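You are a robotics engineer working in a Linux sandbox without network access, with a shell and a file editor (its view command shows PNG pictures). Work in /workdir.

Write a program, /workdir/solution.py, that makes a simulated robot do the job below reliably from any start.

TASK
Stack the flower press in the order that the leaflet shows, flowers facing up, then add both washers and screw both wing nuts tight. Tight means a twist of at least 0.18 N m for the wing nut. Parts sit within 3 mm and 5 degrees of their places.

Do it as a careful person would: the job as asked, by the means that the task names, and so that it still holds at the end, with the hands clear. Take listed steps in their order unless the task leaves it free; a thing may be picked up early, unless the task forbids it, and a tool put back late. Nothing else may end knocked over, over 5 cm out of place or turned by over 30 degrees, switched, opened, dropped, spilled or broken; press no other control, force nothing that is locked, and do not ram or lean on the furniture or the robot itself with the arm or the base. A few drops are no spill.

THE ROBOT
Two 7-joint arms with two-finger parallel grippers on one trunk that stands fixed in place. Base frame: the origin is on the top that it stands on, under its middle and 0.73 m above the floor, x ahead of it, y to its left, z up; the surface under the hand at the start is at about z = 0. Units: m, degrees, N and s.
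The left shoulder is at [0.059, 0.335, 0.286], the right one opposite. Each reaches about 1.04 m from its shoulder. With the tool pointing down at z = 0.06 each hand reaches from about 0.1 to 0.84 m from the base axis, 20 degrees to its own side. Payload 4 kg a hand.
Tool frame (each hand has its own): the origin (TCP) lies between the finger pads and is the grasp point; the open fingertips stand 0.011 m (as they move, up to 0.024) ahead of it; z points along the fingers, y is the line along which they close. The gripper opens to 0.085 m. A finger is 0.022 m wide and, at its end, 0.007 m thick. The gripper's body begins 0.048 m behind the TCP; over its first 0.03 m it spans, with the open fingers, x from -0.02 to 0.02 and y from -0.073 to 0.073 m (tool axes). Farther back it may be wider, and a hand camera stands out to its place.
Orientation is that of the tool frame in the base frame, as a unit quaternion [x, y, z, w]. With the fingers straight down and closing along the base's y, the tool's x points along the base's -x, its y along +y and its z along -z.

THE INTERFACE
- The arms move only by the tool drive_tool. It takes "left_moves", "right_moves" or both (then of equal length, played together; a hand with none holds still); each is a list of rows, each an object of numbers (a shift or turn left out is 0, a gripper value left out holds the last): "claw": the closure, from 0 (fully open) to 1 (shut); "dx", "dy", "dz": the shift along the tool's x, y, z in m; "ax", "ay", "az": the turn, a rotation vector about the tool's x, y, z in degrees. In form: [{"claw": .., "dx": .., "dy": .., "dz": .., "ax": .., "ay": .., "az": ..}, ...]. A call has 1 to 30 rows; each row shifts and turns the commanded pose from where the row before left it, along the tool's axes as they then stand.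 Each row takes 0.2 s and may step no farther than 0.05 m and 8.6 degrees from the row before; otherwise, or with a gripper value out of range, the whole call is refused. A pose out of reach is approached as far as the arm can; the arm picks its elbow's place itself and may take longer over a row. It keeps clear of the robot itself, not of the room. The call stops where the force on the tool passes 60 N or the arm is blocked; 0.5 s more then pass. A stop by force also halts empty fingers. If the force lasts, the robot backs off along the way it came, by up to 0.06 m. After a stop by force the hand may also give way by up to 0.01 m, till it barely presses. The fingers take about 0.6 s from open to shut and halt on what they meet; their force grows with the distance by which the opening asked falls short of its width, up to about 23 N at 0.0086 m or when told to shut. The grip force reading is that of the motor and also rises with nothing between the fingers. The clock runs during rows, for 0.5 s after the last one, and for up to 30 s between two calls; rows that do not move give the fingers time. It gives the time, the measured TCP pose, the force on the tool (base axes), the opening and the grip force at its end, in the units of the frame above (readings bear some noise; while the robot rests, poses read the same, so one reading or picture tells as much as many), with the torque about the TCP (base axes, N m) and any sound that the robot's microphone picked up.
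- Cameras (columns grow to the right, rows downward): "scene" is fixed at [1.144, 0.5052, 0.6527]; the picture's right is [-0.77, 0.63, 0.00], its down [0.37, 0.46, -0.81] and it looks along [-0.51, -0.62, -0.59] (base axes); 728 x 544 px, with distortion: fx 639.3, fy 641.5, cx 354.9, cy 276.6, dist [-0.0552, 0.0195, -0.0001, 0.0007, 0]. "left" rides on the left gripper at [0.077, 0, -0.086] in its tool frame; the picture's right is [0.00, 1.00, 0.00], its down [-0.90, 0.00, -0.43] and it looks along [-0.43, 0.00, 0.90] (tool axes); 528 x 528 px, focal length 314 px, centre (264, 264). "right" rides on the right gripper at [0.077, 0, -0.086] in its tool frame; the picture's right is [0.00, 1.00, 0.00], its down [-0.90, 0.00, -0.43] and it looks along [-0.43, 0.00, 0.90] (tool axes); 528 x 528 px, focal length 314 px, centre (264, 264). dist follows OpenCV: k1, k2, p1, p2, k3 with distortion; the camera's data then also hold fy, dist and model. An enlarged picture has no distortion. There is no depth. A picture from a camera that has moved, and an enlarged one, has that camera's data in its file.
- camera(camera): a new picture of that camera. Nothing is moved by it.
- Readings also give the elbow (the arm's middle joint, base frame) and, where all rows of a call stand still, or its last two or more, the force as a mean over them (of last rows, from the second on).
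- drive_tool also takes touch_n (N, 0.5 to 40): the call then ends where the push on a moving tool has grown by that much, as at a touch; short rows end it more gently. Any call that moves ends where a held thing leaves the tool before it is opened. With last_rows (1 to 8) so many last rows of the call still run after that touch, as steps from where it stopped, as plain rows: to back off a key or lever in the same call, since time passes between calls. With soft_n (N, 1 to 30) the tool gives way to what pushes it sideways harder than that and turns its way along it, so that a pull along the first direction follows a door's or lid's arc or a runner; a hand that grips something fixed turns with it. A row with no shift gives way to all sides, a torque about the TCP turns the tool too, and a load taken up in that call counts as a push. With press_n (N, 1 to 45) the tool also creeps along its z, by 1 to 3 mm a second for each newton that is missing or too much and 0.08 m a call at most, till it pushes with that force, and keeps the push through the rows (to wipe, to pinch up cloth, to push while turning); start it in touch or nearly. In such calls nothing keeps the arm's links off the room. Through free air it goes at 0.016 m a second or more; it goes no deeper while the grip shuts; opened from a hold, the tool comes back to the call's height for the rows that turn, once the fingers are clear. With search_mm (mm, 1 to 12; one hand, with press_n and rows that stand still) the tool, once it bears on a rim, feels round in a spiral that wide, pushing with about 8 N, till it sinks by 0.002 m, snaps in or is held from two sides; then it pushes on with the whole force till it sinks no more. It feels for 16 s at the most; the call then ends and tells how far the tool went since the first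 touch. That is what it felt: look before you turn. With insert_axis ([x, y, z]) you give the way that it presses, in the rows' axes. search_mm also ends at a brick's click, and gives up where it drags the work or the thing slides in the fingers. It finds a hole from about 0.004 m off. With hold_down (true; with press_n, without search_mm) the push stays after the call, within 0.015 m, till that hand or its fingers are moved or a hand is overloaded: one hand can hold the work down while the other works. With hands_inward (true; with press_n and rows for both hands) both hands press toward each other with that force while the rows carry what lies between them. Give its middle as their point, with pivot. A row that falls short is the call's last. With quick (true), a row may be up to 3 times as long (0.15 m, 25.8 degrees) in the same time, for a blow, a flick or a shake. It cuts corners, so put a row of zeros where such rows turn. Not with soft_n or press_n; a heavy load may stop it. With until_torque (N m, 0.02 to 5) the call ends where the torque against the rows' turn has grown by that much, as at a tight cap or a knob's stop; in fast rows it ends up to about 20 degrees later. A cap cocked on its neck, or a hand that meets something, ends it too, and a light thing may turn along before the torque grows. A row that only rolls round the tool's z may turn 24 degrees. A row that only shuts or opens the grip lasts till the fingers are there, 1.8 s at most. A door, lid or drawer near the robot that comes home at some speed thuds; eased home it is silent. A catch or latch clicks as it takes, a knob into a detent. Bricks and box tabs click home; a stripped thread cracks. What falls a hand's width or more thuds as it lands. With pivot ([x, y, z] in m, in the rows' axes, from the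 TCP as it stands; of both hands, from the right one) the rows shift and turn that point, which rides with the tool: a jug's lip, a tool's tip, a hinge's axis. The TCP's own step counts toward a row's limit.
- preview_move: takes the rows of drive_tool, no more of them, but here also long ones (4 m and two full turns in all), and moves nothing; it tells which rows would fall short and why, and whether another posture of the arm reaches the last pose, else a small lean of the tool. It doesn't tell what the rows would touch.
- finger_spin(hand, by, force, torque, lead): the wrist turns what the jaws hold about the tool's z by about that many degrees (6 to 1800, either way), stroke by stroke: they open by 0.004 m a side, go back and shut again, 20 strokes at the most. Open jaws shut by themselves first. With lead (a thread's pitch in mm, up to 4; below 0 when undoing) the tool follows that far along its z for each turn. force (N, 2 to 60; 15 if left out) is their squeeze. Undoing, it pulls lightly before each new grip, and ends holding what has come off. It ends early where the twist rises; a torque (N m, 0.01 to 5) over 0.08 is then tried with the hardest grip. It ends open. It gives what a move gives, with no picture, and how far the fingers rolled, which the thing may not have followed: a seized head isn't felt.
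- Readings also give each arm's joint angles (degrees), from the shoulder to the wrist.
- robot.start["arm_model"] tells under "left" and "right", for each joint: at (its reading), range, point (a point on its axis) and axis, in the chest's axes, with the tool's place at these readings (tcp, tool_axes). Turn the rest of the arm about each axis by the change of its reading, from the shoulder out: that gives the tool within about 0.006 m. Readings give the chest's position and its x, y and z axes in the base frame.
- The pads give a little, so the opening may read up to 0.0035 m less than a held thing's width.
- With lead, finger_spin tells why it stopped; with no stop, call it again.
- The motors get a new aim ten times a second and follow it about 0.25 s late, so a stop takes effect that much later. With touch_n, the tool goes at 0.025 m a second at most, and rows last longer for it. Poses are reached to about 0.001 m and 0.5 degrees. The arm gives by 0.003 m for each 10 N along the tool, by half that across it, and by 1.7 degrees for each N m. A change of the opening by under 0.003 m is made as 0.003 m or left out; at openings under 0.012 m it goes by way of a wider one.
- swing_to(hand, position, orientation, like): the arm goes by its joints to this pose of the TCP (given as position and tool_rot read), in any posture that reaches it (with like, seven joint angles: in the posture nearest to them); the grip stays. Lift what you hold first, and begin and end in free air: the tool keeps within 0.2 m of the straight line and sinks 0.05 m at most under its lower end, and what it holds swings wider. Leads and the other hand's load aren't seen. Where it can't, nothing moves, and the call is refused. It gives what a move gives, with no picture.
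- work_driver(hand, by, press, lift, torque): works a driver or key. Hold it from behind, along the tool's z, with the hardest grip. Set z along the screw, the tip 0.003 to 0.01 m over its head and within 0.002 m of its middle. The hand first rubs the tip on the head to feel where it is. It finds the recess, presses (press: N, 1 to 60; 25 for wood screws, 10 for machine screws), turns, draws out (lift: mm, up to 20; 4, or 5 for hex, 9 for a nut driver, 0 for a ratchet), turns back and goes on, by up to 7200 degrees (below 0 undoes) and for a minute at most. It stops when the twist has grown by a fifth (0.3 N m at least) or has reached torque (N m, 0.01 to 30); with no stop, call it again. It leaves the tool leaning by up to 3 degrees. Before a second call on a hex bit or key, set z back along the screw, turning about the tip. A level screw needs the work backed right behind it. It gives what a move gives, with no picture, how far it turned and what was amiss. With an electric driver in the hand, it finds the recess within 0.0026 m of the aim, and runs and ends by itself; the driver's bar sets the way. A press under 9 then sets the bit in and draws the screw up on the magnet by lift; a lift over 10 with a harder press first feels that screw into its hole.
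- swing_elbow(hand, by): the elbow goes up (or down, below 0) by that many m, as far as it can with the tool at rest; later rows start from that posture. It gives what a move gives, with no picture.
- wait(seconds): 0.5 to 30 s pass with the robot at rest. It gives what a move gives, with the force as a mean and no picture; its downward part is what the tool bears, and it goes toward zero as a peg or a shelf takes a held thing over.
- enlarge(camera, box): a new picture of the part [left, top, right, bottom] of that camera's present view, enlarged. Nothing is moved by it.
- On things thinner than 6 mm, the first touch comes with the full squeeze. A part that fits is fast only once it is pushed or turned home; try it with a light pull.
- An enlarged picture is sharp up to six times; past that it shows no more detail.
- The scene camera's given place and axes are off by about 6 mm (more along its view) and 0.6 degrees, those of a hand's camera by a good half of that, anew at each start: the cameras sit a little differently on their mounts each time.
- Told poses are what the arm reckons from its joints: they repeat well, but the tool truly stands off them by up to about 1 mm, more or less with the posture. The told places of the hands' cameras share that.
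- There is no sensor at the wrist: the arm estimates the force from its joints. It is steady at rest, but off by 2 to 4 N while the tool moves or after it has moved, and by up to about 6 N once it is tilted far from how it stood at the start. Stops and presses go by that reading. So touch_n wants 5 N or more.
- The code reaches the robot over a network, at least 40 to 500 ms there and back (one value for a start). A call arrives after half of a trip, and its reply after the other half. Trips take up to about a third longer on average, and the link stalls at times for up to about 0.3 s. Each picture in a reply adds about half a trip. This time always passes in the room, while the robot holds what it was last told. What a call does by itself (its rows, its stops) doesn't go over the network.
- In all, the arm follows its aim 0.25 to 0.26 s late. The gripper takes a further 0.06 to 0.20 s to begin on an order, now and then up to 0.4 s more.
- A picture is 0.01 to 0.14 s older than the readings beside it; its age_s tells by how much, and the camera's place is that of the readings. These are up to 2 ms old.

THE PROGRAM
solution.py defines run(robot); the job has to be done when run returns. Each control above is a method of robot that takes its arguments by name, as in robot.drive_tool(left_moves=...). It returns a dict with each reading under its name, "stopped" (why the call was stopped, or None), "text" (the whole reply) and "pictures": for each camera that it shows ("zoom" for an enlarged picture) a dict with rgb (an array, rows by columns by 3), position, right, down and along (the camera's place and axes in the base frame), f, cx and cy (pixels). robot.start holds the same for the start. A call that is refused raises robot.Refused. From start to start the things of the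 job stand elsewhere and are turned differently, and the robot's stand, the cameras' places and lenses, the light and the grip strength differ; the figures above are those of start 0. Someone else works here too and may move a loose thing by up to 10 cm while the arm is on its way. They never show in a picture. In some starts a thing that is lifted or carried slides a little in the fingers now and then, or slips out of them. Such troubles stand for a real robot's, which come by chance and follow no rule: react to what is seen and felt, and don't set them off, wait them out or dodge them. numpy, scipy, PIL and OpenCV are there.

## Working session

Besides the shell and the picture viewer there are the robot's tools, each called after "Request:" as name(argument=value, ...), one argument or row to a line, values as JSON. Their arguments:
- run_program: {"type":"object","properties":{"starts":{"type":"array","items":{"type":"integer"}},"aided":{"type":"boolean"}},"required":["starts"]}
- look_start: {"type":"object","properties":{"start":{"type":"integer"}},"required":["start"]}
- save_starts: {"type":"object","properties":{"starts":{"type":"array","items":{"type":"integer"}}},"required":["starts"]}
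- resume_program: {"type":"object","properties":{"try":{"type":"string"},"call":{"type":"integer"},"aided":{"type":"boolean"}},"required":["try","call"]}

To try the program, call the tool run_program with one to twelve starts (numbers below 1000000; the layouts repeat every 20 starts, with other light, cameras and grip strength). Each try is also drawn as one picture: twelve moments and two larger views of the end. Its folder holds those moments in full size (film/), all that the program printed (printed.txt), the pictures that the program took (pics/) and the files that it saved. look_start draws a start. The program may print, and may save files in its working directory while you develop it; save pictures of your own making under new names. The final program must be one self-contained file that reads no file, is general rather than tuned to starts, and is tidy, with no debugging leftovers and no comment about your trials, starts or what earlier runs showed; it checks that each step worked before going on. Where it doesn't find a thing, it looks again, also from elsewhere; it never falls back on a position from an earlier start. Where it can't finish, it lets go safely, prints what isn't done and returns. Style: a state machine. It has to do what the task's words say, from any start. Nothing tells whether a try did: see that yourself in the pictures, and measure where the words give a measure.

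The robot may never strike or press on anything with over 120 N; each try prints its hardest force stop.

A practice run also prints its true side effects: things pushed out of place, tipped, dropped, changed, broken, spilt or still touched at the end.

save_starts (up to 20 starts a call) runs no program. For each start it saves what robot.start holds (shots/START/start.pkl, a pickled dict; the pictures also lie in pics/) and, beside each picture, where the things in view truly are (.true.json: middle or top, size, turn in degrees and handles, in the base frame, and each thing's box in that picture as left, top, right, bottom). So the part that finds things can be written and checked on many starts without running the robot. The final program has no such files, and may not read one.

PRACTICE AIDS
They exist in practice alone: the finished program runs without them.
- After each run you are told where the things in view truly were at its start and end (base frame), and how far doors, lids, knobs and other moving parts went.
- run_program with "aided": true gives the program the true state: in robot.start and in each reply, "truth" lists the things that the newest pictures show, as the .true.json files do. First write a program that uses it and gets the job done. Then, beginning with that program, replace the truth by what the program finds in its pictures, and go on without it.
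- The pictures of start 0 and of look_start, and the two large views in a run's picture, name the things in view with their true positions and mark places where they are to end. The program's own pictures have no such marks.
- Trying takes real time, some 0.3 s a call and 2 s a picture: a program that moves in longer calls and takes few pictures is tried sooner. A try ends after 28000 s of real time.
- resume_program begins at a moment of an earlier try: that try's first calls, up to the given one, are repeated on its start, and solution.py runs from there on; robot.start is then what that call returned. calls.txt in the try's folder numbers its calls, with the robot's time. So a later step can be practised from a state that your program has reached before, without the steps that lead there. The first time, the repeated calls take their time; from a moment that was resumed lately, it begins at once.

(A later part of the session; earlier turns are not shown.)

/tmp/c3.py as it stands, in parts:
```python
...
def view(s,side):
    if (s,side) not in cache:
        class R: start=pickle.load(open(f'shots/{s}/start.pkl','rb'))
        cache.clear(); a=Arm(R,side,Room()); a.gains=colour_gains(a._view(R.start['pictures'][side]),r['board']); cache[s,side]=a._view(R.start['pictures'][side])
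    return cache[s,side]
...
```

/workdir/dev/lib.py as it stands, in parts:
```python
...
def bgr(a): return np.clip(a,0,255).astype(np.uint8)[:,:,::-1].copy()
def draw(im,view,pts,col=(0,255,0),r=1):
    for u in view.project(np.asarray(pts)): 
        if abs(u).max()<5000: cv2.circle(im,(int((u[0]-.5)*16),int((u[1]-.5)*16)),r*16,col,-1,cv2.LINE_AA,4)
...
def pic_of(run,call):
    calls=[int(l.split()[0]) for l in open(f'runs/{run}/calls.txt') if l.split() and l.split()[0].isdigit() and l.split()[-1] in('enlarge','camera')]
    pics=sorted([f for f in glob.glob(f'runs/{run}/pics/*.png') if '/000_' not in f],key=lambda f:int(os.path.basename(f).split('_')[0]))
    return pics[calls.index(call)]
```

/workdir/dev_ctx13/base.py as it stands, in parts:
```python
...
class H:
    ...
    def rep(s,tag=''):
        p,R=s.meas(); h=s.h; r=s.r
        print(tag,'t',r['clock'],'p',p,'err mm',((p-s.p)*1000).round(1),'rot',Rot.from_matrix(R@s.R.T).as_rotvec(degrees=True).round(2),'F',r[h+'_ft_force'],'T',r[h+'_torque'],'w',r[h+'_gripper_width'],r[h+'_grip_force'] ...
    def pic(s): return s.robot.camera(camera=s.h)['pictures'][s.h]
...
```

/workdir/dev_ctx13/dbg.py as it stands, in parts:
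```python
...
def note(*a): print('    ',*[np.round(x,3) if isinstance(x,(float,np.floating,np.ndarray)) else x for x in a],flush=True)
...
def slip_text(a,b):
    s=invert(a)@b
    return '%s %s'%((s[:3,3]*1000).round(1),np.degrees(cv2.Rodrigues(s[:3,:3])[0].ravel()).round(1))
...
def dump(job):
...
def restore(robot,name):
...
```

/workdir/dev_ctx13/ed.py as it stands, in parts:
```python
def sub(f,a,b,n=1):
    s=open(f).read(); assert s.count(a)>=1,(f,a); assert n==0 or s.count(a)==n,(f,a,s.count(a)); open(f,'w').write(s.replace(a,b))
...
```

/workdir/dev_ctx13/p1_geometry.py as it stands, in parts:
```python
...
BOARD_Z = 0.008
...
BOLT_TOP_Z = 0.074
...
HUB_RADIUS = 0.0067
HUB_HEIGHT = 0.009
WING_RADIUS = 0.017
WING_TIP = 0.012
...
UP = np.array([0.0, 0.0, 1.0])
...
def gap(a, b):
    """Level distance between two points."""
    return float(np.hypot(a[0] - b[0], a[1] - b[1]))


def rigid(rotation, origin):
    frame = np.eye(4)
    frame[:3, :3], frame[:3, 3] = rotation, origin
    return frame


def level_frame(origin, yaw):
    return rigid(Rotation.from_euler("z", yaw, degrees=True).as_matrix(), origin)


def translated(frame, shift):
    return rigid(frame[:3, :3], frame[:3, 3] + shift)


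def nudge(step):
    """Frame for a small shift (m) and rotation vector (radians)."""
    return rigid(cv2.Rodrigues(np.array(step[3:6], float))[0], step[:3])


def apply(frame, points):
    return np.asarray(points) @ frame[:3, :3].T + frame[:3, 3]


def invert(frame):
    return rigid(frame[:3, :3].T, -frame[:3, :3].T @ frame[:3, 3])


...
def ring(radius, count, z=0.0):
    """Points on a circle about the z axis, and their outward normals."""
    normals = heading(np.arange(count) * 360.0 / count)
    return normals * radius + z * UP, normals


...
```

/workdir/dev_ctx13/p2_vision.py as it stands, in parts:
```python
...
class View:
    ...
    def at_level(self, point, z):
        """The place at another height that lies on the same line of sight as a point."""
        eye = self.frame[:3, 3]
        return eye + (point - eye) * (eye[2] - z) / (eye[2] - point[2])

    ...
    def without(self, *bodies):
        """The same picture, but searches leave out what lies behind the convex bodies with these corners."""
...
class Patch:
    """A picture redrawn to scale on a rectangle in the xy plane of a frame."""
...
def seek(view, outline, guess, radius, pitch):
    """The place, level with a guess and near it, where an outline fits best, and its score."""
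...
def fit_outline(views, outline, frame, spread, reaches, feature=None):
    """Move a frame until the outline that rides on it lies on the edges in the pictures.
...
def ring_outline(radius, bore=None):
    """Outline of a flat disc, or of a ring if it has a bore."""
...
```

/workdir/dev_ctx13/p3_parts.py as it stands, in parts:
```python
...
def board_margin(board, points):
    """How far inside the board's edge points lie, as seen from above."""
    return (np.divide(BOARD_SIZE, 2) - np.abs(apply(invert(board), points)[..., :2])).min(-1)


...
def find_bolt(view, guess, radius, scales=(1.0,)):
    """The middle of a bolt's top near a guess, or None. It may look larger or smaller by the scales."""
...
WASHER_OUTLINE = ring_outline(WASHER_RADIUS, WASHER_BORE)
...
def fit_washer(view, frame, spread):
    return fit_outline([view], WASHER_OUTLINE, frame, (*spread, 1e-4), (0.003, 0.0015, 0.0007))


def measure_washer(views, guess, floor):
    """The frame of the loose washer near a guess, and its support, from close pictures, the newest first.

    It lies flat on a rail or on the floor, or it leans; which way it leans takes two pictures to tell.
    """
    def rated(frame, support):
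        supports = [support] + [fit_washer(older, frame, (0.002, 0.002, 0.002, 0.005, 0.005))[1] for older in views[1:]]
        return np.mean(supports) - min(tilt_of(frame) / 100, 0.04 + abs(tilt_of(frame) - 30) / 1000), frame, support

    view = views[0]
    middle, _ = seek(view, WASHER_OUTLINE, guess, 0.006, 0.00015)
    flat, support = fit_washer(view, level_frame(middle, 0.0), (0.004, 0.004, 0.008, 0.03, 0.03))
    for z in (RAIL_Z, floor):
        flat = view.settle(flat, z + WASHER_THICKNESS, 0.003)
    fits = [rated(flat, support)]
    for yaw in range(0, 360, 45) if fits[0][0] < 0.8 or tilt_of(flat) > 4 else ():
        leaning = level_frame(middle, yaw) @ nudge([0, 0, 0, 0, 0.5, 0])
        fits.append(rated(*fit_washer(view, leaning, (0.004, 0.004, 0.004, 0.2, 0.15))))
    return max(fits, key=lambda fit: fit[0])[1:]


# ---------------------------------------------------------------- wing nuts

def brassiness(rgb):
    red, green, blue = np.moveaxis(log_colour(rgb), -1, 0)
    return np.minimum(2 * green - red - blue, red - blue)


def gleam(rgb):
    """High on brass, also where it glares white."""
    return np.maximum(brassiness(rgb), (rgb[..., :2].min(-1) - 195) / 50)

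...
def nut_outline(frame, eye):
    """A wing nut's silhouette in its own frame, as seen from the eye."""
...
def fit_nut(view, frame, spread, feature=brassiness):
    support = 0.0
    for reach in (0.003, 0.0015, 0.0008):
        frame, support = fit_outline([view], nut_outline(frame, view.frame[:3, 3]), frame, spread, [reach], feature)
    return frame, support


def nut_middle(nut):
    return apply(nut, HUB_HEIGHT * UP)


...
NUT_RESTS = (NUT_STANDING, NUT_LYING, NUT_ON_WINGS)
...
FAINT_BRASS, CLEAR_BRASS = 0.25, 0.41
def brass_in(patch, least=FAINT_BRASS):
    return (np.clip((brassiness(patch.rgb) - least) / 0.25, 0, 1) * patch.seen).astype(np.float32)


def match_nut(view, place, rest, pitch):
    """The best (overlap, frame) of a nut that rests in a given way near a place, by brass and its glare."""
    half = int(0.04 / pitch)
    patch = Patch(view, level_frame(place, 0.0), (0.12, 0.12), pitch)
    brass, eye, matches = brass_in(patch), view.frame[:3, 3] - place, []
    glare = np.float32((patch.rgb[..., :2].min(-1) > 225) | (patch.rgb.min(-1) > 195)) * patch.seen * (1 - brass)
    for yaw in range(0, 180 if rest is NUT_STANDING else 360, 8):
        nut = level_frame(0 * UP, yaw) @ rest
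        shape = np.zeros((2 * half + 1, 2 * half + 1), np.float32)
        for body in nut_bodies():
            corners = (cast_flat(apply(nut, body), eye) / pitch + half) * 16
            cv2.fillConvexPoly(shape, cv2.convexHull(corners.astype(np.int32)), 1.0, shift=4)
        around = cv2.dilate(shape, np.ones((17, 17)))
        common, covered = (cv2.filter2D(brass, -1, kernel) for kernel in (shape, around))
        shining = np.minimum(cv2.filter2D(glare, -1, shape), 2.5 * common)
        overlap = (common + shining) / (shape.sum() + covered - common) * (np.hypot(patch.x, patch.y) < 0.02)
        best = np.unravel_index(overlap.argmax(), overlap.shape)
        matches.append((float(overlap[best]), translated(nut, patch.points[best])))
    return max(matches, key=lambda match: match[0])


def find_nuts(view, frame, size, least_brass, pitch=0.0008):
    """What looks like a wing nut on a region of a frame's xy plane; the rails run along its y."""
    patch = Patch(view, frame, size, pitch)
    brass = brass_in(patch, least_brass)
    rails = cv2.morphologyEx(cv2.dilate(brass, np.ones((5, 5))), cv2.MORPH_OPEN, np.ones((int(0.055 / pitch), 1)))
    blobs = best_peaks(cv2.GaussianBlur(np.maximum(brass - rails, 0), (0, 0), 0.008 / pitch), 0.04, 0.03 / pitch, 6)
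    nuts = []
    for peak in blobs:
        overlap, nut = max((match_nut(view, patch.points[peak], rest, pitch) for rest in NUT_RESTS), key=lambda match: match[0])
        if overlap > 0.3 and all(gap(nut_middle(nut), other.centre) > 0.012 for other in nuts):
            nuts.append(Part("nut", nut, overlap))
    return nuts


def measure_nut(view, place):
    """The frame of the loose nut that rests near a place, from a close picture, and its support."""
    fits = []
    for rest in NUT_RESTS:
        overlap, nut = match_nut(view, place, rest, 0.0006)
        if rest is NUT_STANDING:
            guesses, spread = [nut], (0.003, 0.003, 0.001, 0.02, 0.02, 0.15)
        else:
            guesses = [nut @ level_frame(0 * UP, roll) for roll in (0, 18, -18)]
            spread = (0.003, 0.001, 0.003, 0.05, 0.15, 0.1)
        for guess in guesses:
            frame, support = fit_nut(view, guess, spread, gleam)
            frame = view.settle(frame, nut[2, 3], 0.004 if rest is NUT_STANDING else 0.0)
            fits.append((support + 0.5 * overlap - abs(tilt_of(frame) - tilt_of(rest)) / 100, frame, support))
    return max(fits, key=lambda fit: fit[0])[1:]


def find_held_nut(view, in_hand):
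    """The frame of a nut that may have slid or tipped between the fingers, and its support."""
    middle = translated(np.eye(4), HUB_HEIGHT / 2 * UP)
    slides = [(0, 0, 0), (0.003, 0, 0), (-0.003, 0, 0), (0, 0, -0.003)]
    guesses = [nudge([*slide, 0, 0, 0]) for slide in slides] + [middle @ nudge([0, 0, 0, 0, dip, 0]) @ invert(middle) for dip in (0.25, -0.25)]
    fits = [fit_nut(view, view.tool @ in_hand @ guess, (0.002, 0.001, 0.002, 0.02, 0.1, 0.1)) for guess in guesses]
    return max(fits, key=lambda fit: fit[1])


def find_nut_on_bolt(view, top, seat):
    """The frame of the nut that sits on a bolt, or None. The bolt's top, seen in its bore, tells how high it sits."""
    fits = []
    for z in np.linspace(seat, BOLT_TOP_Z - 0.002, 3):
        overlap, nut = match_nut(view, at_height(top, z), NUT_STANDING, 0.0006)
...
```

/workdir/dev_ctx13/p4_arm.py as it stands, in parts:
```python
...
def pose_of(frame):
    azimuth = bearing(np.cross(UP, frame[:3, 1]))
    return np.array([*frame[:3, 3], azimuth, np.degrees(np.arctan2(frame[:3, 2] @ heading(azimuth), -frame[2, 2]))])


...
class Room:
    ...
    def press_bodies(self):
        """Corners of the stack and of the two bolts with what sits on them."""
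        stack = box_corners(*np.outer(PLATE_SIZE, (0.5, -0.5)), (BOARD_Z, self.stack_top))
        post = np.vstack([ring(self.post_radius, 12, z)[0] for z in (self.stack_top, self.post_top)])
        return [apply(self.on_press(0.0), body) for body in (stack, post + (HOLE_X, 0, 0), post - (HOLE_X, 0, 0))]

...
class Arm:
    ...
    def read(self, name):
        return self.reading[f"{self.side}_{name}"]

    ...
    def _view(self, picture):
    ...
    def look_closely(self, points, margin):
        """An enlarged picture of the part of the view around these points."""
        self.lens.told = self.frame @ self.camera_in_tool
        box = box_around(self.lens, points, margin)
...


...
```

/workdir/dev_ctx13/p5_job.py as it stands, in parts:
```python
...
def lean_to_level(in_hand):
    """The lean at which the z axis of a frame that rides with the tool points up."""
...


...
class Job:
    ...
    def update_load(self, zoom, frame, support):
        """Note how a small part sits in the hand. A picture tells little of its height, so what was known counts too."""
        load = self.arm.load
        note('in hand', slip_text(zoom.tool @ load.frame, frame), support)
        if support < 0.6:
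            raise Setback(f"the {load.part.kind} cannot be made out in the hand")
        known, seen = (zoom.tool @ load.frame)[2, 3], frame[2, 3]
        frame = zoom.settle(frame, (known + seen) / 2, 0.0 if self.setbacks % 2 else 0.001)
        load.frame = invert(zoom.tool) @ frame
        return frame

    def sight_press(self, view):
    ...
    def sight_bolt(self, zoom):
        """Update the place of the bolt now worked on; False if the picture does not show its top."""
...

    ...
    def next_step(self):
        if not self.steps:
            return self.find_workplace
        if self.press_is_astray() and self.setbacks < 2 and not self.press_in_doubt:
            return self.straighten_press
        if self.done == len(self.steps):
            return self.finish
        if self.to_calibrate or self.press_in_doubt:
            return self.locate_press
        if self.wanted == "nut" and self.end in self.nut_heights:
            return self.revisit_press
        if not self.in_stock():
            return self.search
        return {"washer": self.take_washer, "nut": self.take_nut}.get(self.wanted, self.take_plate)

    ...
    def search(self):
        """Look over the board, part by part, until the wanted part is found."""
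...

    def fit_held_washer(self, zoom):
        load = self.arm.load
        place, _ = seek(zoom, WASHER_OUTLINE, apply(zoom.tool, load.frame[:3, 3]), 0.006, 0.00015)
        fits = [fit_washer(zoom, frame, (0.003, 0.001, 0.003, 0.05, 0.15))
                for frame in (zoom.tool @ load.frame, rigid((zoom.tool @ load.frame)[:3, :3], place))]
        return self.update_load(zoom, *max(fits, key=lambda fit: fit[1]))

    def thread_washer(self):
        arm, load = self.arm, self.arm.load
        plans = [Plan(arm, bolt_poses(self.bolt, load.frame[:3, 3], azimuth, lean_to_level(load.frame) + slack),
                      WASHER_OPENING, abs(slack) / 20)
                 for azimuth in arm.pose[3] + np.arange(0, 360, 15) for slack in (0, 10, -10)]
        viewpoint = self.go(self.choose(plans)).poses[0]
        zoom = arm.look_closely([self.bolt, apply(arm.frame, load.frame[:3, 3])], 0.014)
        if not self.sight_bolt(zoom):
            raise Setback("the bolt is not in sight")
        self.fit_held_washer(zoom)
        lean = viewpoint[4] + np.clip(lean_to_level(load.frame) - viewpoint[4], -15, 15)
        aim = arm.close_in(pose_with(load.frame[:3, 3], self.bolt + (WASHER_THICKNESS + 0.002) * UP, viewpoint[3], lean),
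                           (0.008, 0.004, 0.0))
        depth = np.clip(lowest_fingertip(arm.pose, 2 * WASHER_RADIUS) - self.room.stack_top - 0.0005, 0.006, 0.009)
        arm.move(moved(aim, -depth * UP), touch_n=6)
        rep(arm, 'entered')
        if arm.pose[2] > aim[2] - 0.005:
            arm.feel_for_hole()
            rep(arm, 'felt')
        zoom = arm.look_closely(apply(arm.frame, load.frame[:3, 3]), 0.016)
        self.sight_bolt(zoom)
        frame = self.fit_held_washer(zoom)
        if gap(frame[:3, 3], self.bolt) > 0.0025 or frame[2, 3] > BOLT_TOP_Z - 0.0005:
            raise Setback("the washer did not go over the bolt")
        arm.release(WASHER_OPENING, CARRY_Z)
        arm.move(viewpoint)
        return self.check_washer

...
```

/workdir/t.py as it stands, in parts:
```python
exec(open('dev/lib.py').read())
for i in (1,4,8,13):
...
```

View /tmp/w1014.png

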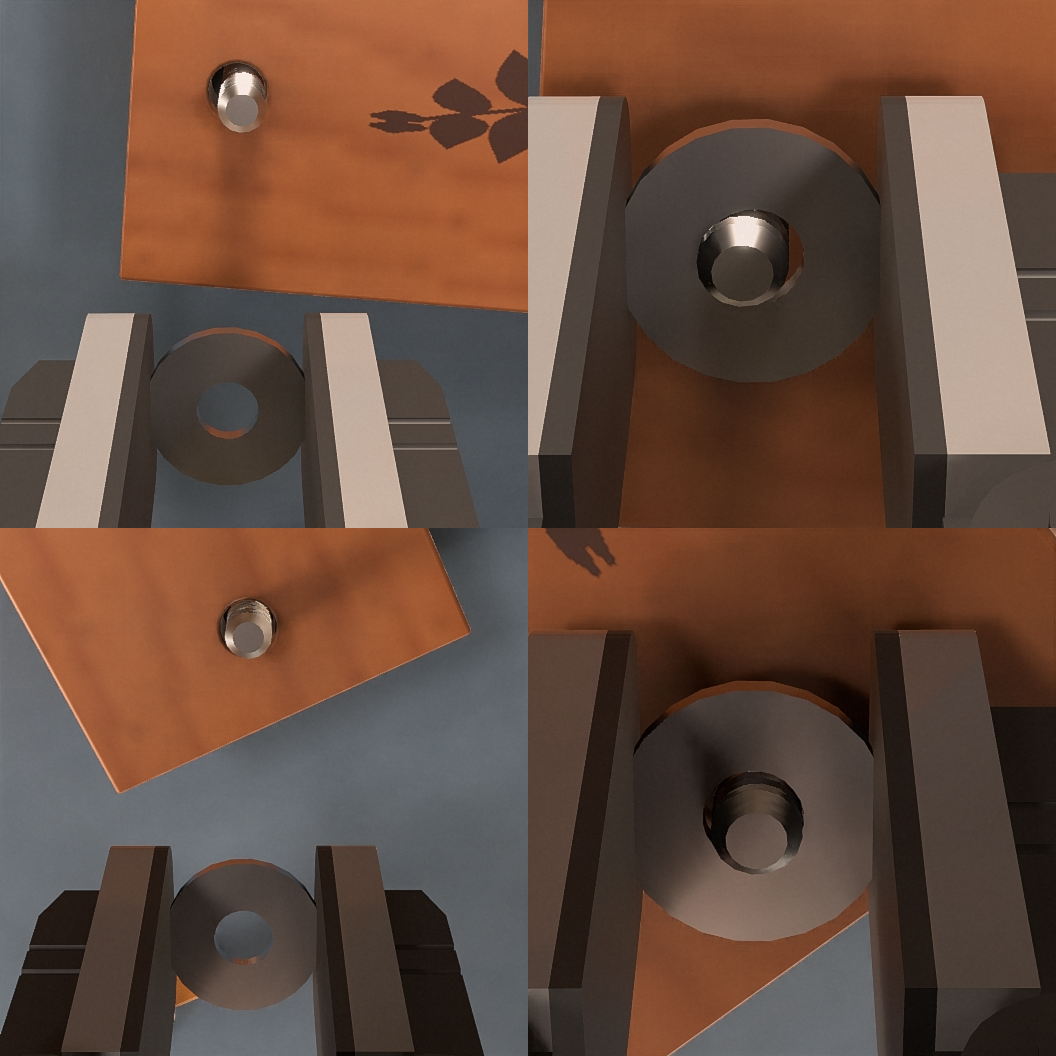

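```bash
cd /workdir && for r in runs/050_start* runs/048* runs/04[0-7]*; do grep -A5 "^> thread_washer" $r/printed.txt 2>/dev/null | grep "in hand" | sed "s|^|$r|"; done | cut -c1-120
```

```text
runs/050_start1001     in hand [0.4 1.  1.6] [ 0.3 -1.   0. ] 0.931
runs/050_start1001     in hand [ 0.6 -0.4  1.7] [ 0.2 -1.4 -0. ] 1.0
runs/050_start1010     in hand [-0.  -0.  -0.4] [ 0.1 -0.1  0. ] 0.879
runs/050_start1010     in hand [1.6 0.4 0.9] [ 0.6 -0.6 -0. ] 0.914
runs/050_start1012     in hand [1.  0.  0.9] [-0.2 -0.8  0. ] 0.983
runs/050_start1012     in hand [0.4 0.2 0.6] [ 0.  -0.5 -0. ] 0.967
runs/050_start1014     in hand [0.1 1.4 1.1] [ 0.1 -0.9  0. ] 1.0
runs/050_start1014     in hand [ 0.1 -0.1 -0.2] [0.3 3.6 0. ] 0.966
runs/050_start1014     in hand [ 0.9 -0.   1.2] [ 0.2  2.3 -0. ] 0.982
runs/050_start1014     in hand [-0.3  0.  -0.6] [-0.6  0.3 -0. ] 0.982
runs/050_start1014     in hand [ 0.3 -0.5  0.8] [ 0.1 -0.6  0. ] 0.983
runs/050_start1019     in hand [ 0.6 -0.4  0.5] [ 0.3 -0.3  0. ] 1.0
runs/050_start1019     in hand [ 0.3 -0.2  0.9] [ 0.2 -0.5 -0. ] 0.95
runs/050_start1020     in hand [0.5 0.6 1.6] [ 0.1 -1.1 -0. ] 0.933
runs/050_start1020     in hand [0.5 0.2 0.9] [-0.2 -0.9 -0. ] 0.966
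runs/050_start1022     in hand [0.1 0.1 0.3] [ 0.1 -0.1 -0. ] 0.95
runs/050_start1022     in hand [ 1.9 -0.5  1.8] [ 0.4  4.6 -0. ] 0.862
runs/050_start1033     in hand [1.8 0.4 1.4] [ 0.6  4.2 -0. ] 0.862
runs/050_start1033     in hand [ 0.6 -0.6  1.2] [ 0.1 -0.8 -0. ] 0.966
runs/050_start1033     in hand [-2.1  0.1 -2.5] [-0.4  1.9 -0. ] 1.0
runs/048_start1016     in hand [-0.1 -0.5  1.1] [-0.1  0.  -0. ] 1.0
runs/048_start1016     in hand [0.4 0.3 0.7] [ 0.1 -1.1  0. ] 0.983
runs/045_start135     in hand [1.  1.2 0.7] [-0.  -0.9 -0. ] 0.966
runs/045_start135     in hand [1.1 1.  0.8] [ 0.4 -0.9 -0. ] 0.948
```

```bash
cd /workdir && cat dev/ed.py && python3 - <<'EOF'
exec(open('dev/ed.py').read())
sub(p5,'''    def fit_held_washer(self, zoom):
        load = self.arm.load
        place, _ = seek(zoom, WASHER_OUTLINE, apply(zoom.tool, load.frame[:3, 3]), 0.006, 0.00015)
        fits = [fit_washer(zoom, frame, (0.003, 0.001, 0.003, 0.05, 0.15))
                for frame in (zoom.tool @ load.frame, rigid((zoom.tool @ load.frame)[:3, :3], place))]
        return self.update_load(zoom, *max(fits, key=lambda fit: fit[1]))

    def thread_washer(self):
''','''    def thread_washer(self):
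        """Measure the bolt and the washer in the hand from one place, then lower the washer over the bolt."""
''')
sub(p5,'''        self.fit_held_washer(zoom)
        lean =''','''        self.update_load(zoom, *find_held_washer(zoom, load.frame))
        lean =''')
sub(p5,'''        zoom = arm.look_closely(apply(arm.frame, load.frame[:3, 3]), 0.016)
        self.sight_bolt(zoom)
        frame = self.fit_held_washer(zoom)
        if gap(frame[:3, 3], self.bolt) > 0.0025 or frame[2, 3] > BOLT_TOP_Z - 0.0005:
''','''        held = apply(arm.frame, load.frame[:3, 3])
        zoom = arm.look_closely(held, 0.016)
        self.sight_bolt(zoom)
        frame, support = find_held_washer(zoom, load.frame)
        miss = gap(zoom.at_level(frame[:3, 3], held[2]), self.bolt)
        note('over the bolt', miss * 1000, held[2] * 1000, support)
        if support < 0.6 or miss > 0.0025 or held[2] > BOLT_TOP_Z - 0.0005:
''')
sub(p5,'''        load.frame = invert(zoom.tool) @ frame
        return frame
''','''        load.frame = invert(zoom.tool) @ frame
''')
sub(p3,'''    return max(fits, key=lambda fit: fit[0])[1:]


# ---------------------------------------------------------------- wing nuts
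''','''    return max(fits, key=lambda fit: fit[0])[1:]


def find_held_washer(view, in_hand):
    """The frame of a washer that may have slid or tipped between the fingers, and its support."""
    known = view.tool @ in_hand
    place, _ = seek(view, WASHER_OUTLINE, known[:3, 3], 0.006, 0.00015)
    fits = [fit_washer(view, frame, (0.003, 0.001, 0.003, 0.05, 0.15)) for frame in (known, rigid(known[:3, :3], place))]
    return max(fits, key=lambda fit: fit[1])


# ---------------------------------------------------------------- wing nuts
''')
EOF
cat > /tmp/tw.py <<'EOF'
exec(open('dev/lib.py').read())
import re
for run in sorted(glob.glob('runs/050_start*'))+glob.glob('runs/048*'):
    run=run.split('/')[1]
    L=[l for l in open(f'runs/{run}/printed.txt') if l.startswith('> ')]
    calls={int(l.split()[0]):l.split()[-1] for l in open(f'runs/{run}/calls.txt') if l.split() and l.split()[0].isdigit()}
    txt=open(f'runs/{run}/printed.txt').read()
    job=restore(None,sorted(glob.glob(f'runs/{run}/job*.pkl'))[0])
    for a,b in zip(L,L[1:]):
        if 'thread_washer' not in a: continue
        n0,n1=(int(re.search(r' n (\d+)',x).group(1)) for x in (a,b))
        side=re.search(r'plan (\w+)',txt[txt.index(a):]).group(1)
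        arm=[x for x in job.arms if x.side==side][0]; arm.reading[side+'_gripper_width']=0.0175
        zs=[arm._view(load(pic_of(run,k))) for k in range(n0+1,n1+1) if calls[k]=='enlarge']
        if len(zs)<2: continue
        g=level_frame(apply(zs[0].tool,(0,0,0.0185)),pose_of(zs[0].tool)[3])
        f,s=find_held_washer(zs[0],invert(zs[0].tool)@g); ih=invert(zs[0].tool)@f
        held=apply(zs[1].tool,ih[:3,3])
        bolt=find_bolt(zs[1],held,0.009)
        f2,s2=find_held_washer(zs[1],ih)
        print(run,n0,(ih[:3,3]*1000).round(1),round(s,2),'held z %.1f'%(held[2]*1000),'fit z %.1f'%(f2[2,3]*1000),round(s2,2),'miss',None if bolt is None else round(gap(zs[1].at_level(f2[:3,3],held[2]),bolt)*1000,2))
EOF
python3 /tmp/tw.py
```

```text
def sub(f,a,b,n=1):
    s=open(f).read(); assert s.count(a)>=1,(f,a); assert n==0 or s.count(a)==n,(f,a,s.count(a)); open(f,'w').write(s.replace(a,b))
p1,p2,p3,p4,p5=['dev/p1_geometry.py','dev/p2_vision.py','dev/p3_parts.py','dev/p4_arm.py','dev/p5_job.py']
050_start1001 320 [-0.2 -0.4 17.1] 0.93 held z 72.0 fit z 72.1 0.86 miss 0.54
050_start1001 352 [ 1.8 -0.5 17.8] 1.0 held z 72.4 fit z 72.3 0.88 miss 0.73
050_start1010 308 [-0.1  0.3 18.5] 0.88 held z 70.3 fit z 70.9 0.81 miss 0.35
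050_start1010 334 [ 2.4  0.3 18.2] 0.91 held z 72.2 fit z 72.1 0.97 miss 0.27
050_start1012 307 [ 1.2  0.4 17.3] 0.98 held z 70.9 fit z 73.6 0.84 miss 0.45
050_start1012 333 [ 0.3 -0.1 18.8] 0.97 held z 70.5 fit z 71.3 0.87 miss 0.36
050_start1014 305 [ 0.9 -0.2 17.7] 1.0 held z 72.1 fit z 75.2 0.84 miss 0.54
050_start1014 315 [ 2.3 -0.2 16.1] 0.95 held z 74.3 fit z 73.7 0.81 miss 1.71
050_start1014 327 [-0.3 -0.2 16.5] 0.81 held z 73.7 fit z 74.1 0.9 miss 1.19
050_start1014 340 [-0.6 -0.2 16.5] 0.97 held z 73.2 fit z 71.9 0.93 miss 0.27
050_start1014 368 [ 0.  -0.2 17.5] 0.98 held z 70.5 fit z 71.9 0.83 miss 0.71
050_start1019 284 [ 0.7  0.2 18.4] 1.0 held z 69.9 fit z 70.7 0.78 miss 0.33
050_start1019 307 [ 0.2  0.2 18.1] 0.95 held z 69.8 fit z 70.5 0.85 miss 0.28
050_start1020 291 [ 0.8 -0.3 17.3] 0.95 held z 71.3 fit z 71.6 0.83 miss 1.07
050_start1020 317 [ 1.1 -0.2 18.4] 0.97 held z 71.2 fit z 73.1 0.79 miss 0.58
050_start1022 315 [ 0.4  0.2 18.9] 0.95 held z 69.2 fit z 70.0 0.84 miss 0.59
050_start1022 338 [ 1.9  0.3 16.9] 0.86 held z 73.2 fit z 73.6 0.92 miss 0.75
050_start1033 297 [ 1.9  0.  17.1] 0.86 held z 72.4 fit z 72.3 0.93 miss 0.35
050_start1033 321 [ 0.8  0.3 17.3] 0.95 held z 71.7 fit z 74.1 0.79 miss 0.54
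050_start1033 331 [ 0.1  0.3 18.3] 1.0 held z 70.2 fit z 70.6 0.85 miss 0.3
048_start1016 342 [ 0.   0.5 17.7] 1.0 held z 69.6 fit z 69.7 0.82 miss 0.76
048_start1016 367 [ 1.5 -0.  17.7] 0.98 held z 71.9 fit z 71.4 0.9 miss 0.18
```

```bash
cd /workdir && python3 - <<'EOF'
exec(open('dev/ed.py').read())
sub(p5,"held[2] > BOLT_TOP_Z - 0.0005:","held[2] > BOLT_TOP_Z:")
EOF
python3 -c "
exec(open('dev/lib.py').read())
fs=[pic_of('050_start1033',k) for k in (371,456,380,463)]; print(fs)
ims=[cv2.imread(f) for f in fs]
cv2.imwrite('/tmp/n1033.png',np.vstack([np.hstack(ims[:2]),np.hstack(ims[2:])]))
"; grep calibrated runs/050_start1033/printed.txt
```

```text
['runs/050_start1033/pics/414_zoom.png', 'runs/050_start1033/pics/503_zoom.png', 'runs/050_start1033/pics/423_right.png', 'runs/050_start1033/pics/510_right.png']
     calibrated left [ 4.001  1.603 -3.744] [ 0.215  0.021 -0.008] 0.174 8 [ 0.442 -0.053] 135.19 [1.041 1.008 0.953]
     calibrated right [ 1.082 -2.327 -2.997] [0.15  0.166 0.089] 0.285 8 [ 0.443 -0.053] 134.99 [1.016 1.013 0.972]
```

View /tmp/n1033.png

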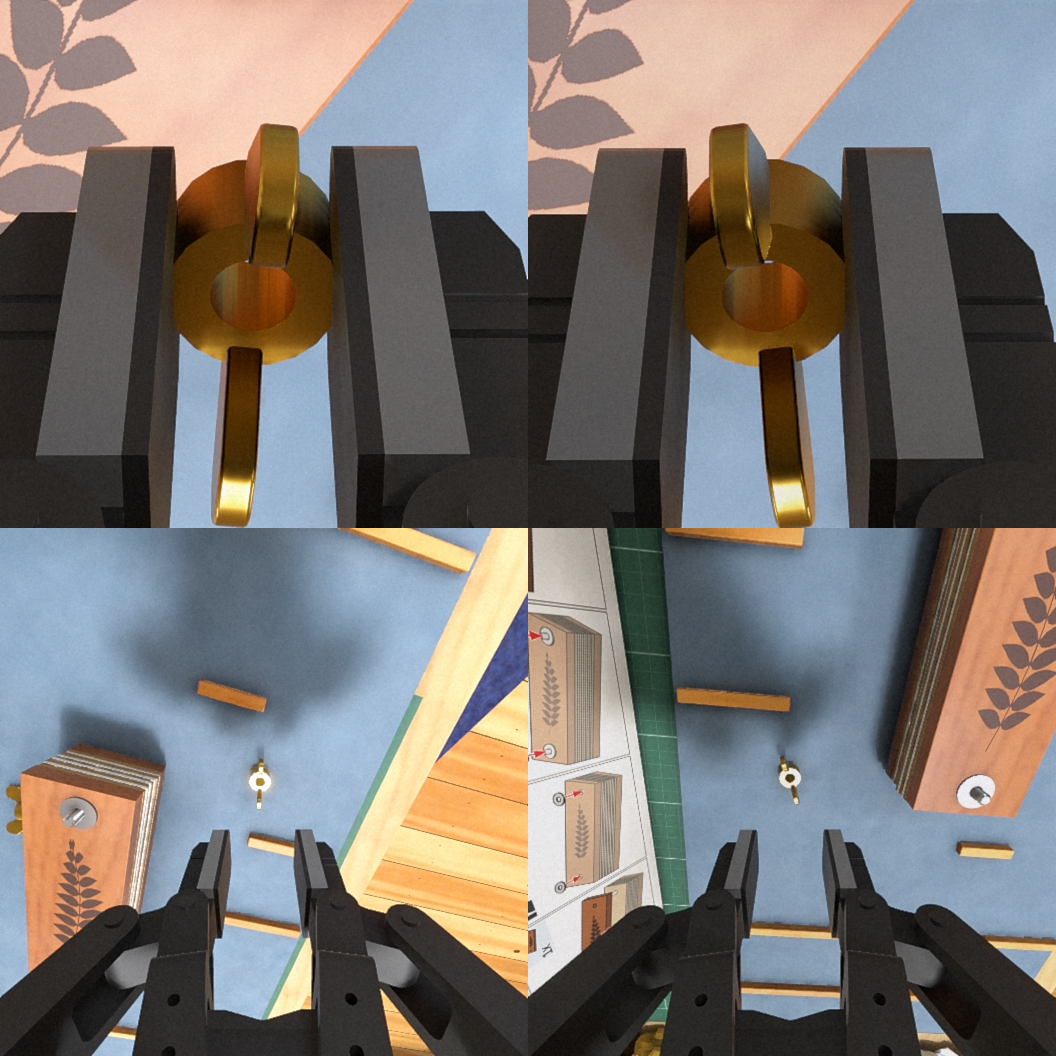

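```bash
cd /workdir && cat > /tmp/tn.py <<'EOF'
exec(open('dev/lib.py').read())
run='050_start1033'
job=restore(None,f'runs/{run}/job344.pkl')
ims=[]
for k,side in ((371,1),(456,1),(494,0)):
    arm=job.arms[side]; arm.reading[arm.side+'_gripper_width']=0.0136
    z=arm._view(load(pic_of(run,k)))
    ih=rigid(np.diag([1.,-1,-1]),(0,0,0.0238+0.003))
    f,s=find_held_nut(z,ih); print(slip_text(z.tool@ih,f),s)
    im=bgr(z.rgb*(0.6+0.4*z.clear[...,None])); draw(im,z,apply(f,nut_outline(f,z.frame[:3,3])[0]))
    g,s=fit_nut(z,z.tool@ih,(0.002,0.001,0.002,0.005,0.005,0.1)); print('  level',slip_text(z.tool@ih,g),s)
    draw(im,z,apply(g,nut_outline(g,z.frame[:3,3])[0]),(0,0,255))
    draw(im,z,apply(f,ring(HUB_RADIUS,40,HUB_HEIGHT)[0]),(0,255,0)); draw(im,z,apply(g,ring(HUB_RADIUS,40,HUB_HEIGHT)[0]),(0,0,255))
    ims.append(cv2.resize(im[90:,120:400],None,fx=1.7,fy=1.7))
cv2.imwrite('/tmp/hn.png',np.hstack(ims))
for k,spot in ((380,(0.443,0.073)),(463,(0.436,-0.175))):
    arm=job.arms[1]; arm.reading['right_gripper_width']=0.028
    v=arm._view(load(pic_of(run,k)))
    patch=Patch(v,rigid(job.room.board[:3,:3],(*spot,BOARD_Z)),(0.06,0.06),0.0008)
    for least in (CLEAR_BRASS,FAINT_BRASS):
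        b=brass_in(patch,least); print(k,least,cv2.GaussianBlur(b,(0,0),10)[25:50,25:50].max())
    print([match_nut(v,np.array((*spot,BOARD_Z)),r,0.0008)[0] for r in NUT_RESTS])
EOF
python3 /tmp/tn.py;  for r in runs/050_start* runs/04[89]*; do grep -A5 "^> start_nut" $r/printed.txt 2>/dev/null | grep "in hand" | sed "s|^|$r|"; done | cut -c1-120
```

```text
[ 0.8 -0.4  1.1] [ -1.5 -10.4  -4.9] 0.875
  level [-0.6 -0.3 -0. ] [-0.4 -0.1 -6.5] 0.7735849056603774
[-0.3 -0.2  0. ] [ 0.8 -0.4  8.7] 0.8837209302325582
  level [-0.6 -0.4 -0.2] [ 0.2 -0.1  8.7] 0.8809523809523809
[ 0.4  0.2 -0.1] [1.1 0.4 0.5] 0.9491525423728814
  level [ 0.3  0.3 -0.1] [ 0.4 -0.2 -0.2] 0.7931034482758621
380 0.41 0.028085181
380 0.25 0.051554967
[0.34269312024116516, 0.21348939836025238, 0.20859581232070923]
463 0.41 0.022066787
463 0.25 0.04913758
[0.3039427399635315, 0.20126579701900482, 0.1954498291015625]
runs/050_start1001     in hand [-0.8  0.6  0. ] [ 0.8  0.3 -0.2] 1.0
runs/050_start1001     in hand [-0.1 -1.1 -0.1] [ 0.4  0.6 -0.3] 1.0
runs/050_start1010     in hand [0.1 1.  0.2] [0.4 0.3 0.1] 1.0
runs/050_start1010     in hand [-0.1  0.5  0.1] [ 0.3  0.6 -0. ] 0.932
runs/050_start1012     in hand [-0.4 -0.7 -0.5] [-0.1  0.6 -0.3] 0.931
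runs/050_start1012     in hand [ 0.6 -0.1 -0.2] [-2.4 -0.3 -0.5] 1.0
runs/050_start1014     in hand [ 0.1 -0.1  0.6] [ 1.1 -0.3  0.4] 1.0
runs/050_start1014     in hand [0.3 0.  0.2] [ 1.5  0.3 -0.3] 0.983
runs/050_start1019     in hand [-0.8 -0.4  0.2] [-1.5  0.2  0.2] 1.0
runs/050_start1019     in hand [-0.  -0.   0.3] [ 0.3 -0.3 -0.3] 1.0
runs/050_start1020     in hand [ 0.1 -0.6 -0. ] [ 0.2  0.  -0.4] 1.0
runs/050_start1020     in hand [0.1 0.1 0.1] [ 0.2 -0.1  0.5] 1.0
runs/050_start1022     in hand [-0.6  0.4  0.5] [0.6 0.7 0.5] 1.0
runs/050_start1022     in hand [ 0.6 -0.2  0.7] [-0.3 -0.1  0.3] 1.0
runs/050_start1033     in hand [ 0.9 -0.7  1.1] [-0.4 -8.1 -4.3] 0.851
runs/050_start1033     in hand [1.  0.6 1.3] [  1.8 -10.1   4.9] 0.846
runs/050_start1033     in hand [-0.4 -0.3  0.1] [ 0.2 -1.2  0.5] 0.949
runs/050_start1033     in hand [-0.4  0.4 -0.1] [0.1 0.  0.1] 1.0
runs/048_start1016     in hand [-0.2  0.1  0.4] [-0.9 -0.3  0.2] 1.0
runs/048_start1016     in hand [0.2 1.4 0.1] [ 0.  -0.6  0.8] 0.93
runs/049_start144     in hand [-0.7  1.2  0.1] [ 2.   1.2 -0.8] 1.0
runs/049_start144     in hand [ 0.1  0.2 -0.3] [-0.6  0.  -0.3] 1.0
runs/049_start145     in hand [-0.8  0.4  0.4] [ 1.5 -0.2  0.5] 0.982
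runs/049_start145     in hand [-0.8 -0.   1. ] [0.5 0.5 0.1] 0.947
runs/049_start148     in hand [0.3 0.3 0.5] [-0.8 -0.6  0.4] 1.0
runs/049_start148     in hand [1.7 0.8 1.6] [-0.4 -0.1  0.4] 1.0
runs/049_start149     in hand [-0.3  0.5  0.2] [-0.2  0.  -0. ] 0.932
runs/049_start149     in hand [ 0.3 -0.4  1. ] [ 0.   0.3 -0.1] 0.982
```

View /tmp/hn.png

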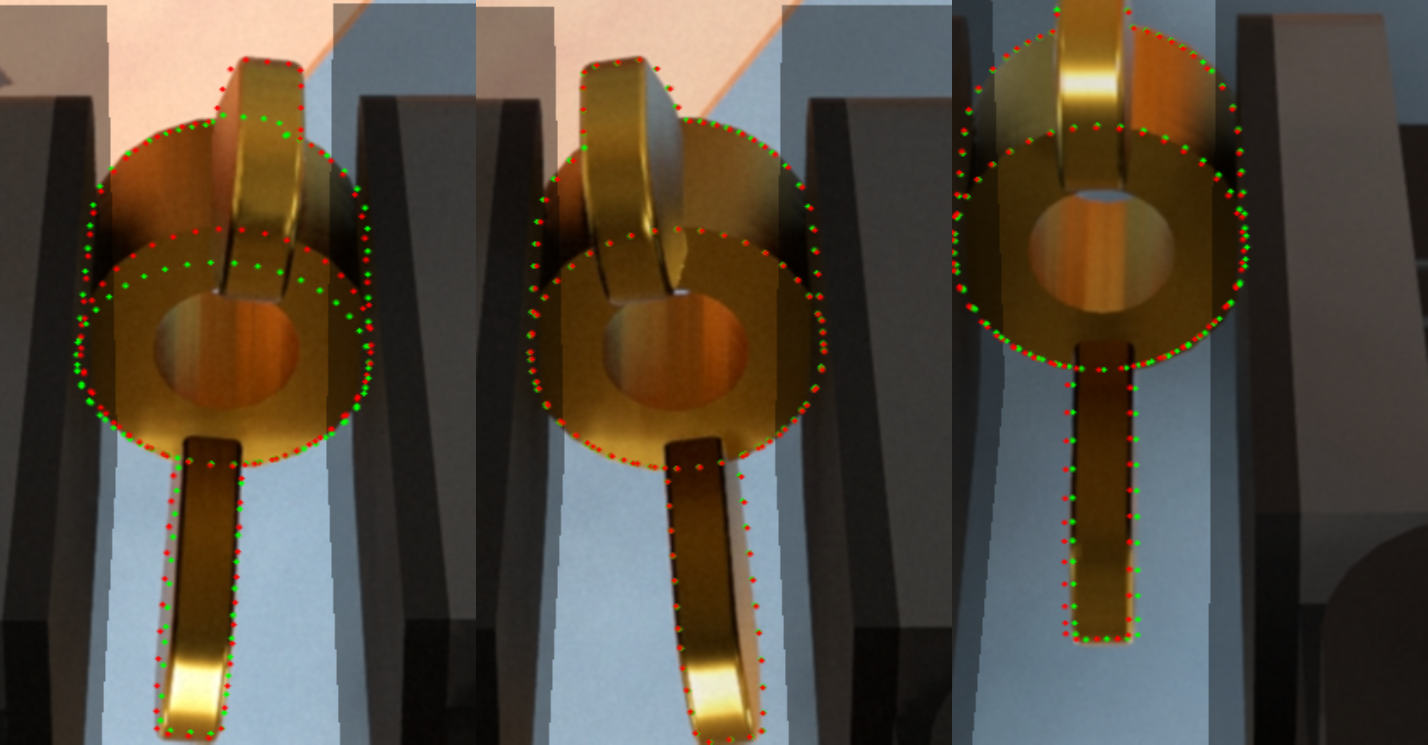

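```bash
cd /workdir && nproc && cat >> dev/lib.py <<'EOF'
import re
def states_of(run):
    """(name, step text, first call, last call, side, log text) for each state of a debug run"""
    txt=open(f'runs/{run}/printed.txt').read(); out=[]; side='right'
    chunks=txt.split('\n> ')[1:]
    for a,b in zip(chunks,chunks[1:]):
        n0,n1=(int(re.search(r' n (\d+)',x).group(1)) for x in (a,b))
        m=re.search(r'plan (\w+)',a); side=m.group(1) if m else side
        out.append((a.split()[0],a.split('\n')[0],n0+1,n1,side,a))
    return out
def calls_of(run): return {int(l.split()[0]):l.split()[-1] for l in open(f'runs/{run}/calls.txt') if l.split() and l.split()[0].isdigit()}
EOF
cat > /tmp/th.py <<'EOF'
exec(open('dev/lib.py').read())
from multiprocessing import Pool
cv2.setNumThreads(1)
def fits_of(view,in_hand):
    middle = translated(np.eye(4), HUB_HEIGHT / 2 * UP)
    slides = [(0, 0, 0), (0.003, 0, 0), (-0.003, 0, 0), (0, 0, -0.003)]
    guesses = [nudge([*slide, 0, 0, 0]) for slide in slides] + [middle @ nudge([0, 0, 0, *t]) @ invert(middle) for t in ((0,.25,0),(0,-.25,0),(0,0,.15),(0,0,-.15))]
    out=[]
    for g in guesses:
        f,s=fit_nut(view, view.tool @ in_hand @ g, (0.002, 0.001, 0.002, 0.02, 0.1, 0.1))
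        r=seek(view,ring_outline(HUB_RADIUS,0.0034),nut_middle(f),0.0001,0.00015)[1]
        r2=fit_outline([view],ring_outline(HUB_RADIUS,0.0034),f@level_frame(HUB_HEIGHT*UP,0.),6*[1e-5],[0.0008])[1]
        out.append((f,s,r,r2))
    return out
def one(run):
    job=restore(None,sorted(glob.glob(f'runs/{run}/job*.pkl'))[0]); calls=calls_of(run); res=[]; rng=np.random.default_rng(1)
    for name,head,a,b,side,txt in states_of(run):
        if name!='start_nut': continue
        ks=[k for k in range(a,b+1) if calls[k]=='enlarge']
        if len(ks)<2: continue
        arm=[x for x in job.arms if x.side==side][0]; arm.reading[side+'_gripper_width']=0.0136
        z=arm._view(load(pic_of(run,ks[1])))
        ih=rigid(np.diag([1.,-1,-1]),(0,0,0.0268))
        for dip in (0,0,0.2,-0.2):
            g=ih@nudge([rng.normal(0,0.001),rng.normal(0,0.0006),rng.normal(0,0.0005),0,dip,rng.normal(0,0.08)])
            res.append((run,ks[1],dip,[(lean_to_level(invert(z.tool)@f),s,r,r2) for f,s,r,r2 in fits_of(z,g)]))
    return res
runs=[r.split('/')[1] for r in sorted(glob.glob('runs/050_start*')+glob.glob('runs/04[89]_*'))]
with Pool(4) as p: R=sum(p.map(one,runs),[])
pickle.dump(R,open('/tmp/th.pkl','wb'))
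for name,key,n in (('old',lambda x:x[1],6),('yaws',lambda x:x[1],8),('seek',lambda x:x[1]+0.5*x[2],8),('rim',lambda x:x[1]+0.5*x[3],8),('rim6',lambda x:x[1]+0.5*x[3],6)):
    e=np.array([abs(max(r[3][:n],key=key)[0]) for r in R]); print(name,len(e),'>5:',(e>5).sum(),'>3:',(e>3).sum(),'mean %.2f'%e.mean())
EOF
time python3 /tmp/th.py
```

```text
2
old 80 >5: 9 >3: 9 mean 1.65
yaws 80 >5: 8 >3: 8 mean 1.58
seek 80 >5: 1 >3: 1 mean 0.78
rim 80 >5: 1 >3: 2 mean 0.86
rim6 80 >5: 2 >3: 3 mean 0.96
real	0m21.705s
user	0m36.332s
sys	0m0.189s
```

```bash
cd /workdir && python3 - <<'EOF'
exec(open('dev/ed.py').read())
sub(p1,"HUB_HEIGHT = 0.009\n","HUB_BORE = 0.0034\nHUB_HEIGHT = 0.009\n")
sub(p3,'''    """The frame of a nut that may have slid or tipped between the fingers, and its support."""
    middle = translated(np.eye(4), HUB_HEIGHT / 2 * UP)
    slides = [(0, 0, 0), (0.003, 0, 0), (-0.003, 0, 0), (0, 0, -0.003)]
    guesses = [nudge([*slide, 0, 0, 0]) for slide in slides] + [middle @ nudge([0, 0, 0, 0, dip, 0]) @ invert(middle) for dip in (0.25, -0.25)]
    fits = [fit_nut(view, view.tool @ in_hand @ guess, (0.002, 0.001, 0.002, 0.02, 0.1, 0.1)) for guess in guesses]
    return max(fits, key=lambda fit: fit[1])
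''','''    """The frame of a nut that may have slid or tipped between the fingers, and its support.

    Its silhouette tells little of its tilt, so the rims of the hub's top face count as well.
    """
    middle, top_face = translated(np.eye(4), HUB_HEIGHT / 2 * UP), ring_outline(HUB_RADIUS, HUB_BORE)
    slides = [(0, 0, 0), (0.003, 0, 0), (-0.003, 0, 0), (0, 0, -0.003)]
    turns = [(0, 0.25, 0), (0, -0.25, 0), (0, 0, 0.15), (0, 0, -0.15)]
    guesses = [nudge([*slide, 0, 0, 0]) for slide in slides]
    guesses += [middle @ nudge([0, 0, 0, *turn]) @ invert(middle) for turn in turns]
    fits = [fit_nut(view, view.tool @ in_hand @ guess, (0.002, 0.001, 0.002, 0.02, 0.1, 0.1)) for guess in guesses]
    return max(fits, key=lambda fit: fit[1] + 0.5 * seek(view, top_face, nut_middle(fit[0]), 0.0001, 0.00015)[1])
''')
EOF
cat > /tmp/tf.py <<'EOF'
exec(open('dev/lib.py').read())
from multiprocessing import Pool
cv2.setNumThreads(1)
src=open('dev/p3_parts.py').read()
def variant(*pairs):
    s=src[src.index('def match_nut'):src.index('def measure_nut')]
    for a,b in pairs: assert a in s; s=s.replace(a,b)
    g=dict(globals()); exec(s,g); return g['find_nuts']
V={'old':variant(),'new':variant(('0.04, 0.03 / pitch','0.018, 0.03 / pitch'),('2.5 * common','3.5 * common'))}
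def one(run):
    calls=calls_of(run); res=[]
    pk=sorted(glob.glob(f'runs/{run}/job*.pkl'),key=lambda f:int(re.search(r'job(\d+)',f).group(1)))
    for name,head,a,b,side,txt in states_of(run):
        if name not in('search','take_nut') or "'nut'" not in head: continue
        before=[f for f in pk if int(re.search(r'job(\d+)',f).group(1))<=a] or pk[:1]
        job=restore(None,before[-1])
        ks=[k for k in range(a,b+1) if calls[k]=='camera']; sides=re.findall(r'plan (\w+)',txt)
        for k,side in zip(ks,sides):
            arm=[x for x in job.arms if x.side==side][0]; arm.reading[side+'_gripper_width']=0.085 if name=='search' else 0.035
            v=arm._view(load(pic_of(run,k))); spot=v.at_level(apply(v.tool,(0,0,0.25 if name=='search' else 0.1)),BOARD_Z); size=0.5 if name=='search' else 0.26
            out={}
            for n,f in V.items():
                found=[p for p in f(v.without(*job.room.press_bodies()),rigid(job.room.board[:3,:3],spot),(size,size),CLEAR_BRASS) if board_margin(job.room.board,p.centre)>0]
                out[n]=[(p.centre,p.score,bgr(Patch(v,level_frame(p.centre,0.),(0.05,0.05),0.0005).rgb)) for p in found]
            res.append((run,k,out))
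    return res
runs=[r.split('/')[1] for r in sorted(glob.glob('runs/050_start*')+glob.glob('runs/048_*'))]
with Pool(2) as p: R=sum(p.map(one,runs),[])
ims=[]
for run,k,o in R:
    for a,b in (('new','old'),('old','new')):
        for c,s,im in o[a]:
            if all(gap(c,d[0])>0.012 for d in o[b]):
                im=im.copy(); cv2.putText(im,'%s %s %.2f'%(a[0],run[-2:],s),(2,12),0,0.4,(0,0,255)); ims.append(im)
print(len(R),sum(len(o['old']) for _,_,o in R),len(ims))
ims+=[ims[0]*0]*(-len(ims)%10)
cv2.imwrite('/tmp/tf.png',np.vstack([np.hstack(ims[i:i+10]) for i in range(0,len(ims),10)]))
EOF
time python3 /tmp/tf.py
```

```text
89 90 8
real	2m27.223s
user	3m55.857s
sys	0m0.789s
```

View /tmp/tf.png

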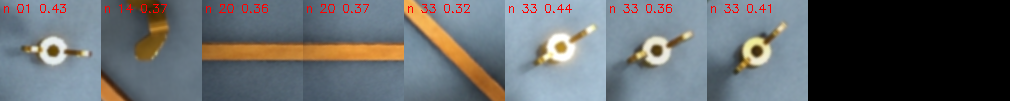

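```bash
cd /workdir && sed -i "s|('2.5 \* common','3.5 \* common'))|('2.5 * common','3.5 * common'),('cv2.dilate(brass, np.ones((5, 5)))','cv2.dilate(brass_in(patch), np.ones((5, 5)))'))|" /tmp/tf.py && grep -n "^V=" /tmp/tf.py && time python3 /tmp/tf.py
```

```text
9:V={'old':variant(),'new':variant(('0.04, 0.03 / pitch','0.018, 0.03 / pitch'),('2.5 * common','3.5 * common'),('cv2.dilate(brass, np.ones((5, 5)))','cv2.dilate(brass_in(patch), np.ones((5, 5)))'))}
89 90 6
real	2m9.691s
user	3m42.911s
sys	0m0.825s
```

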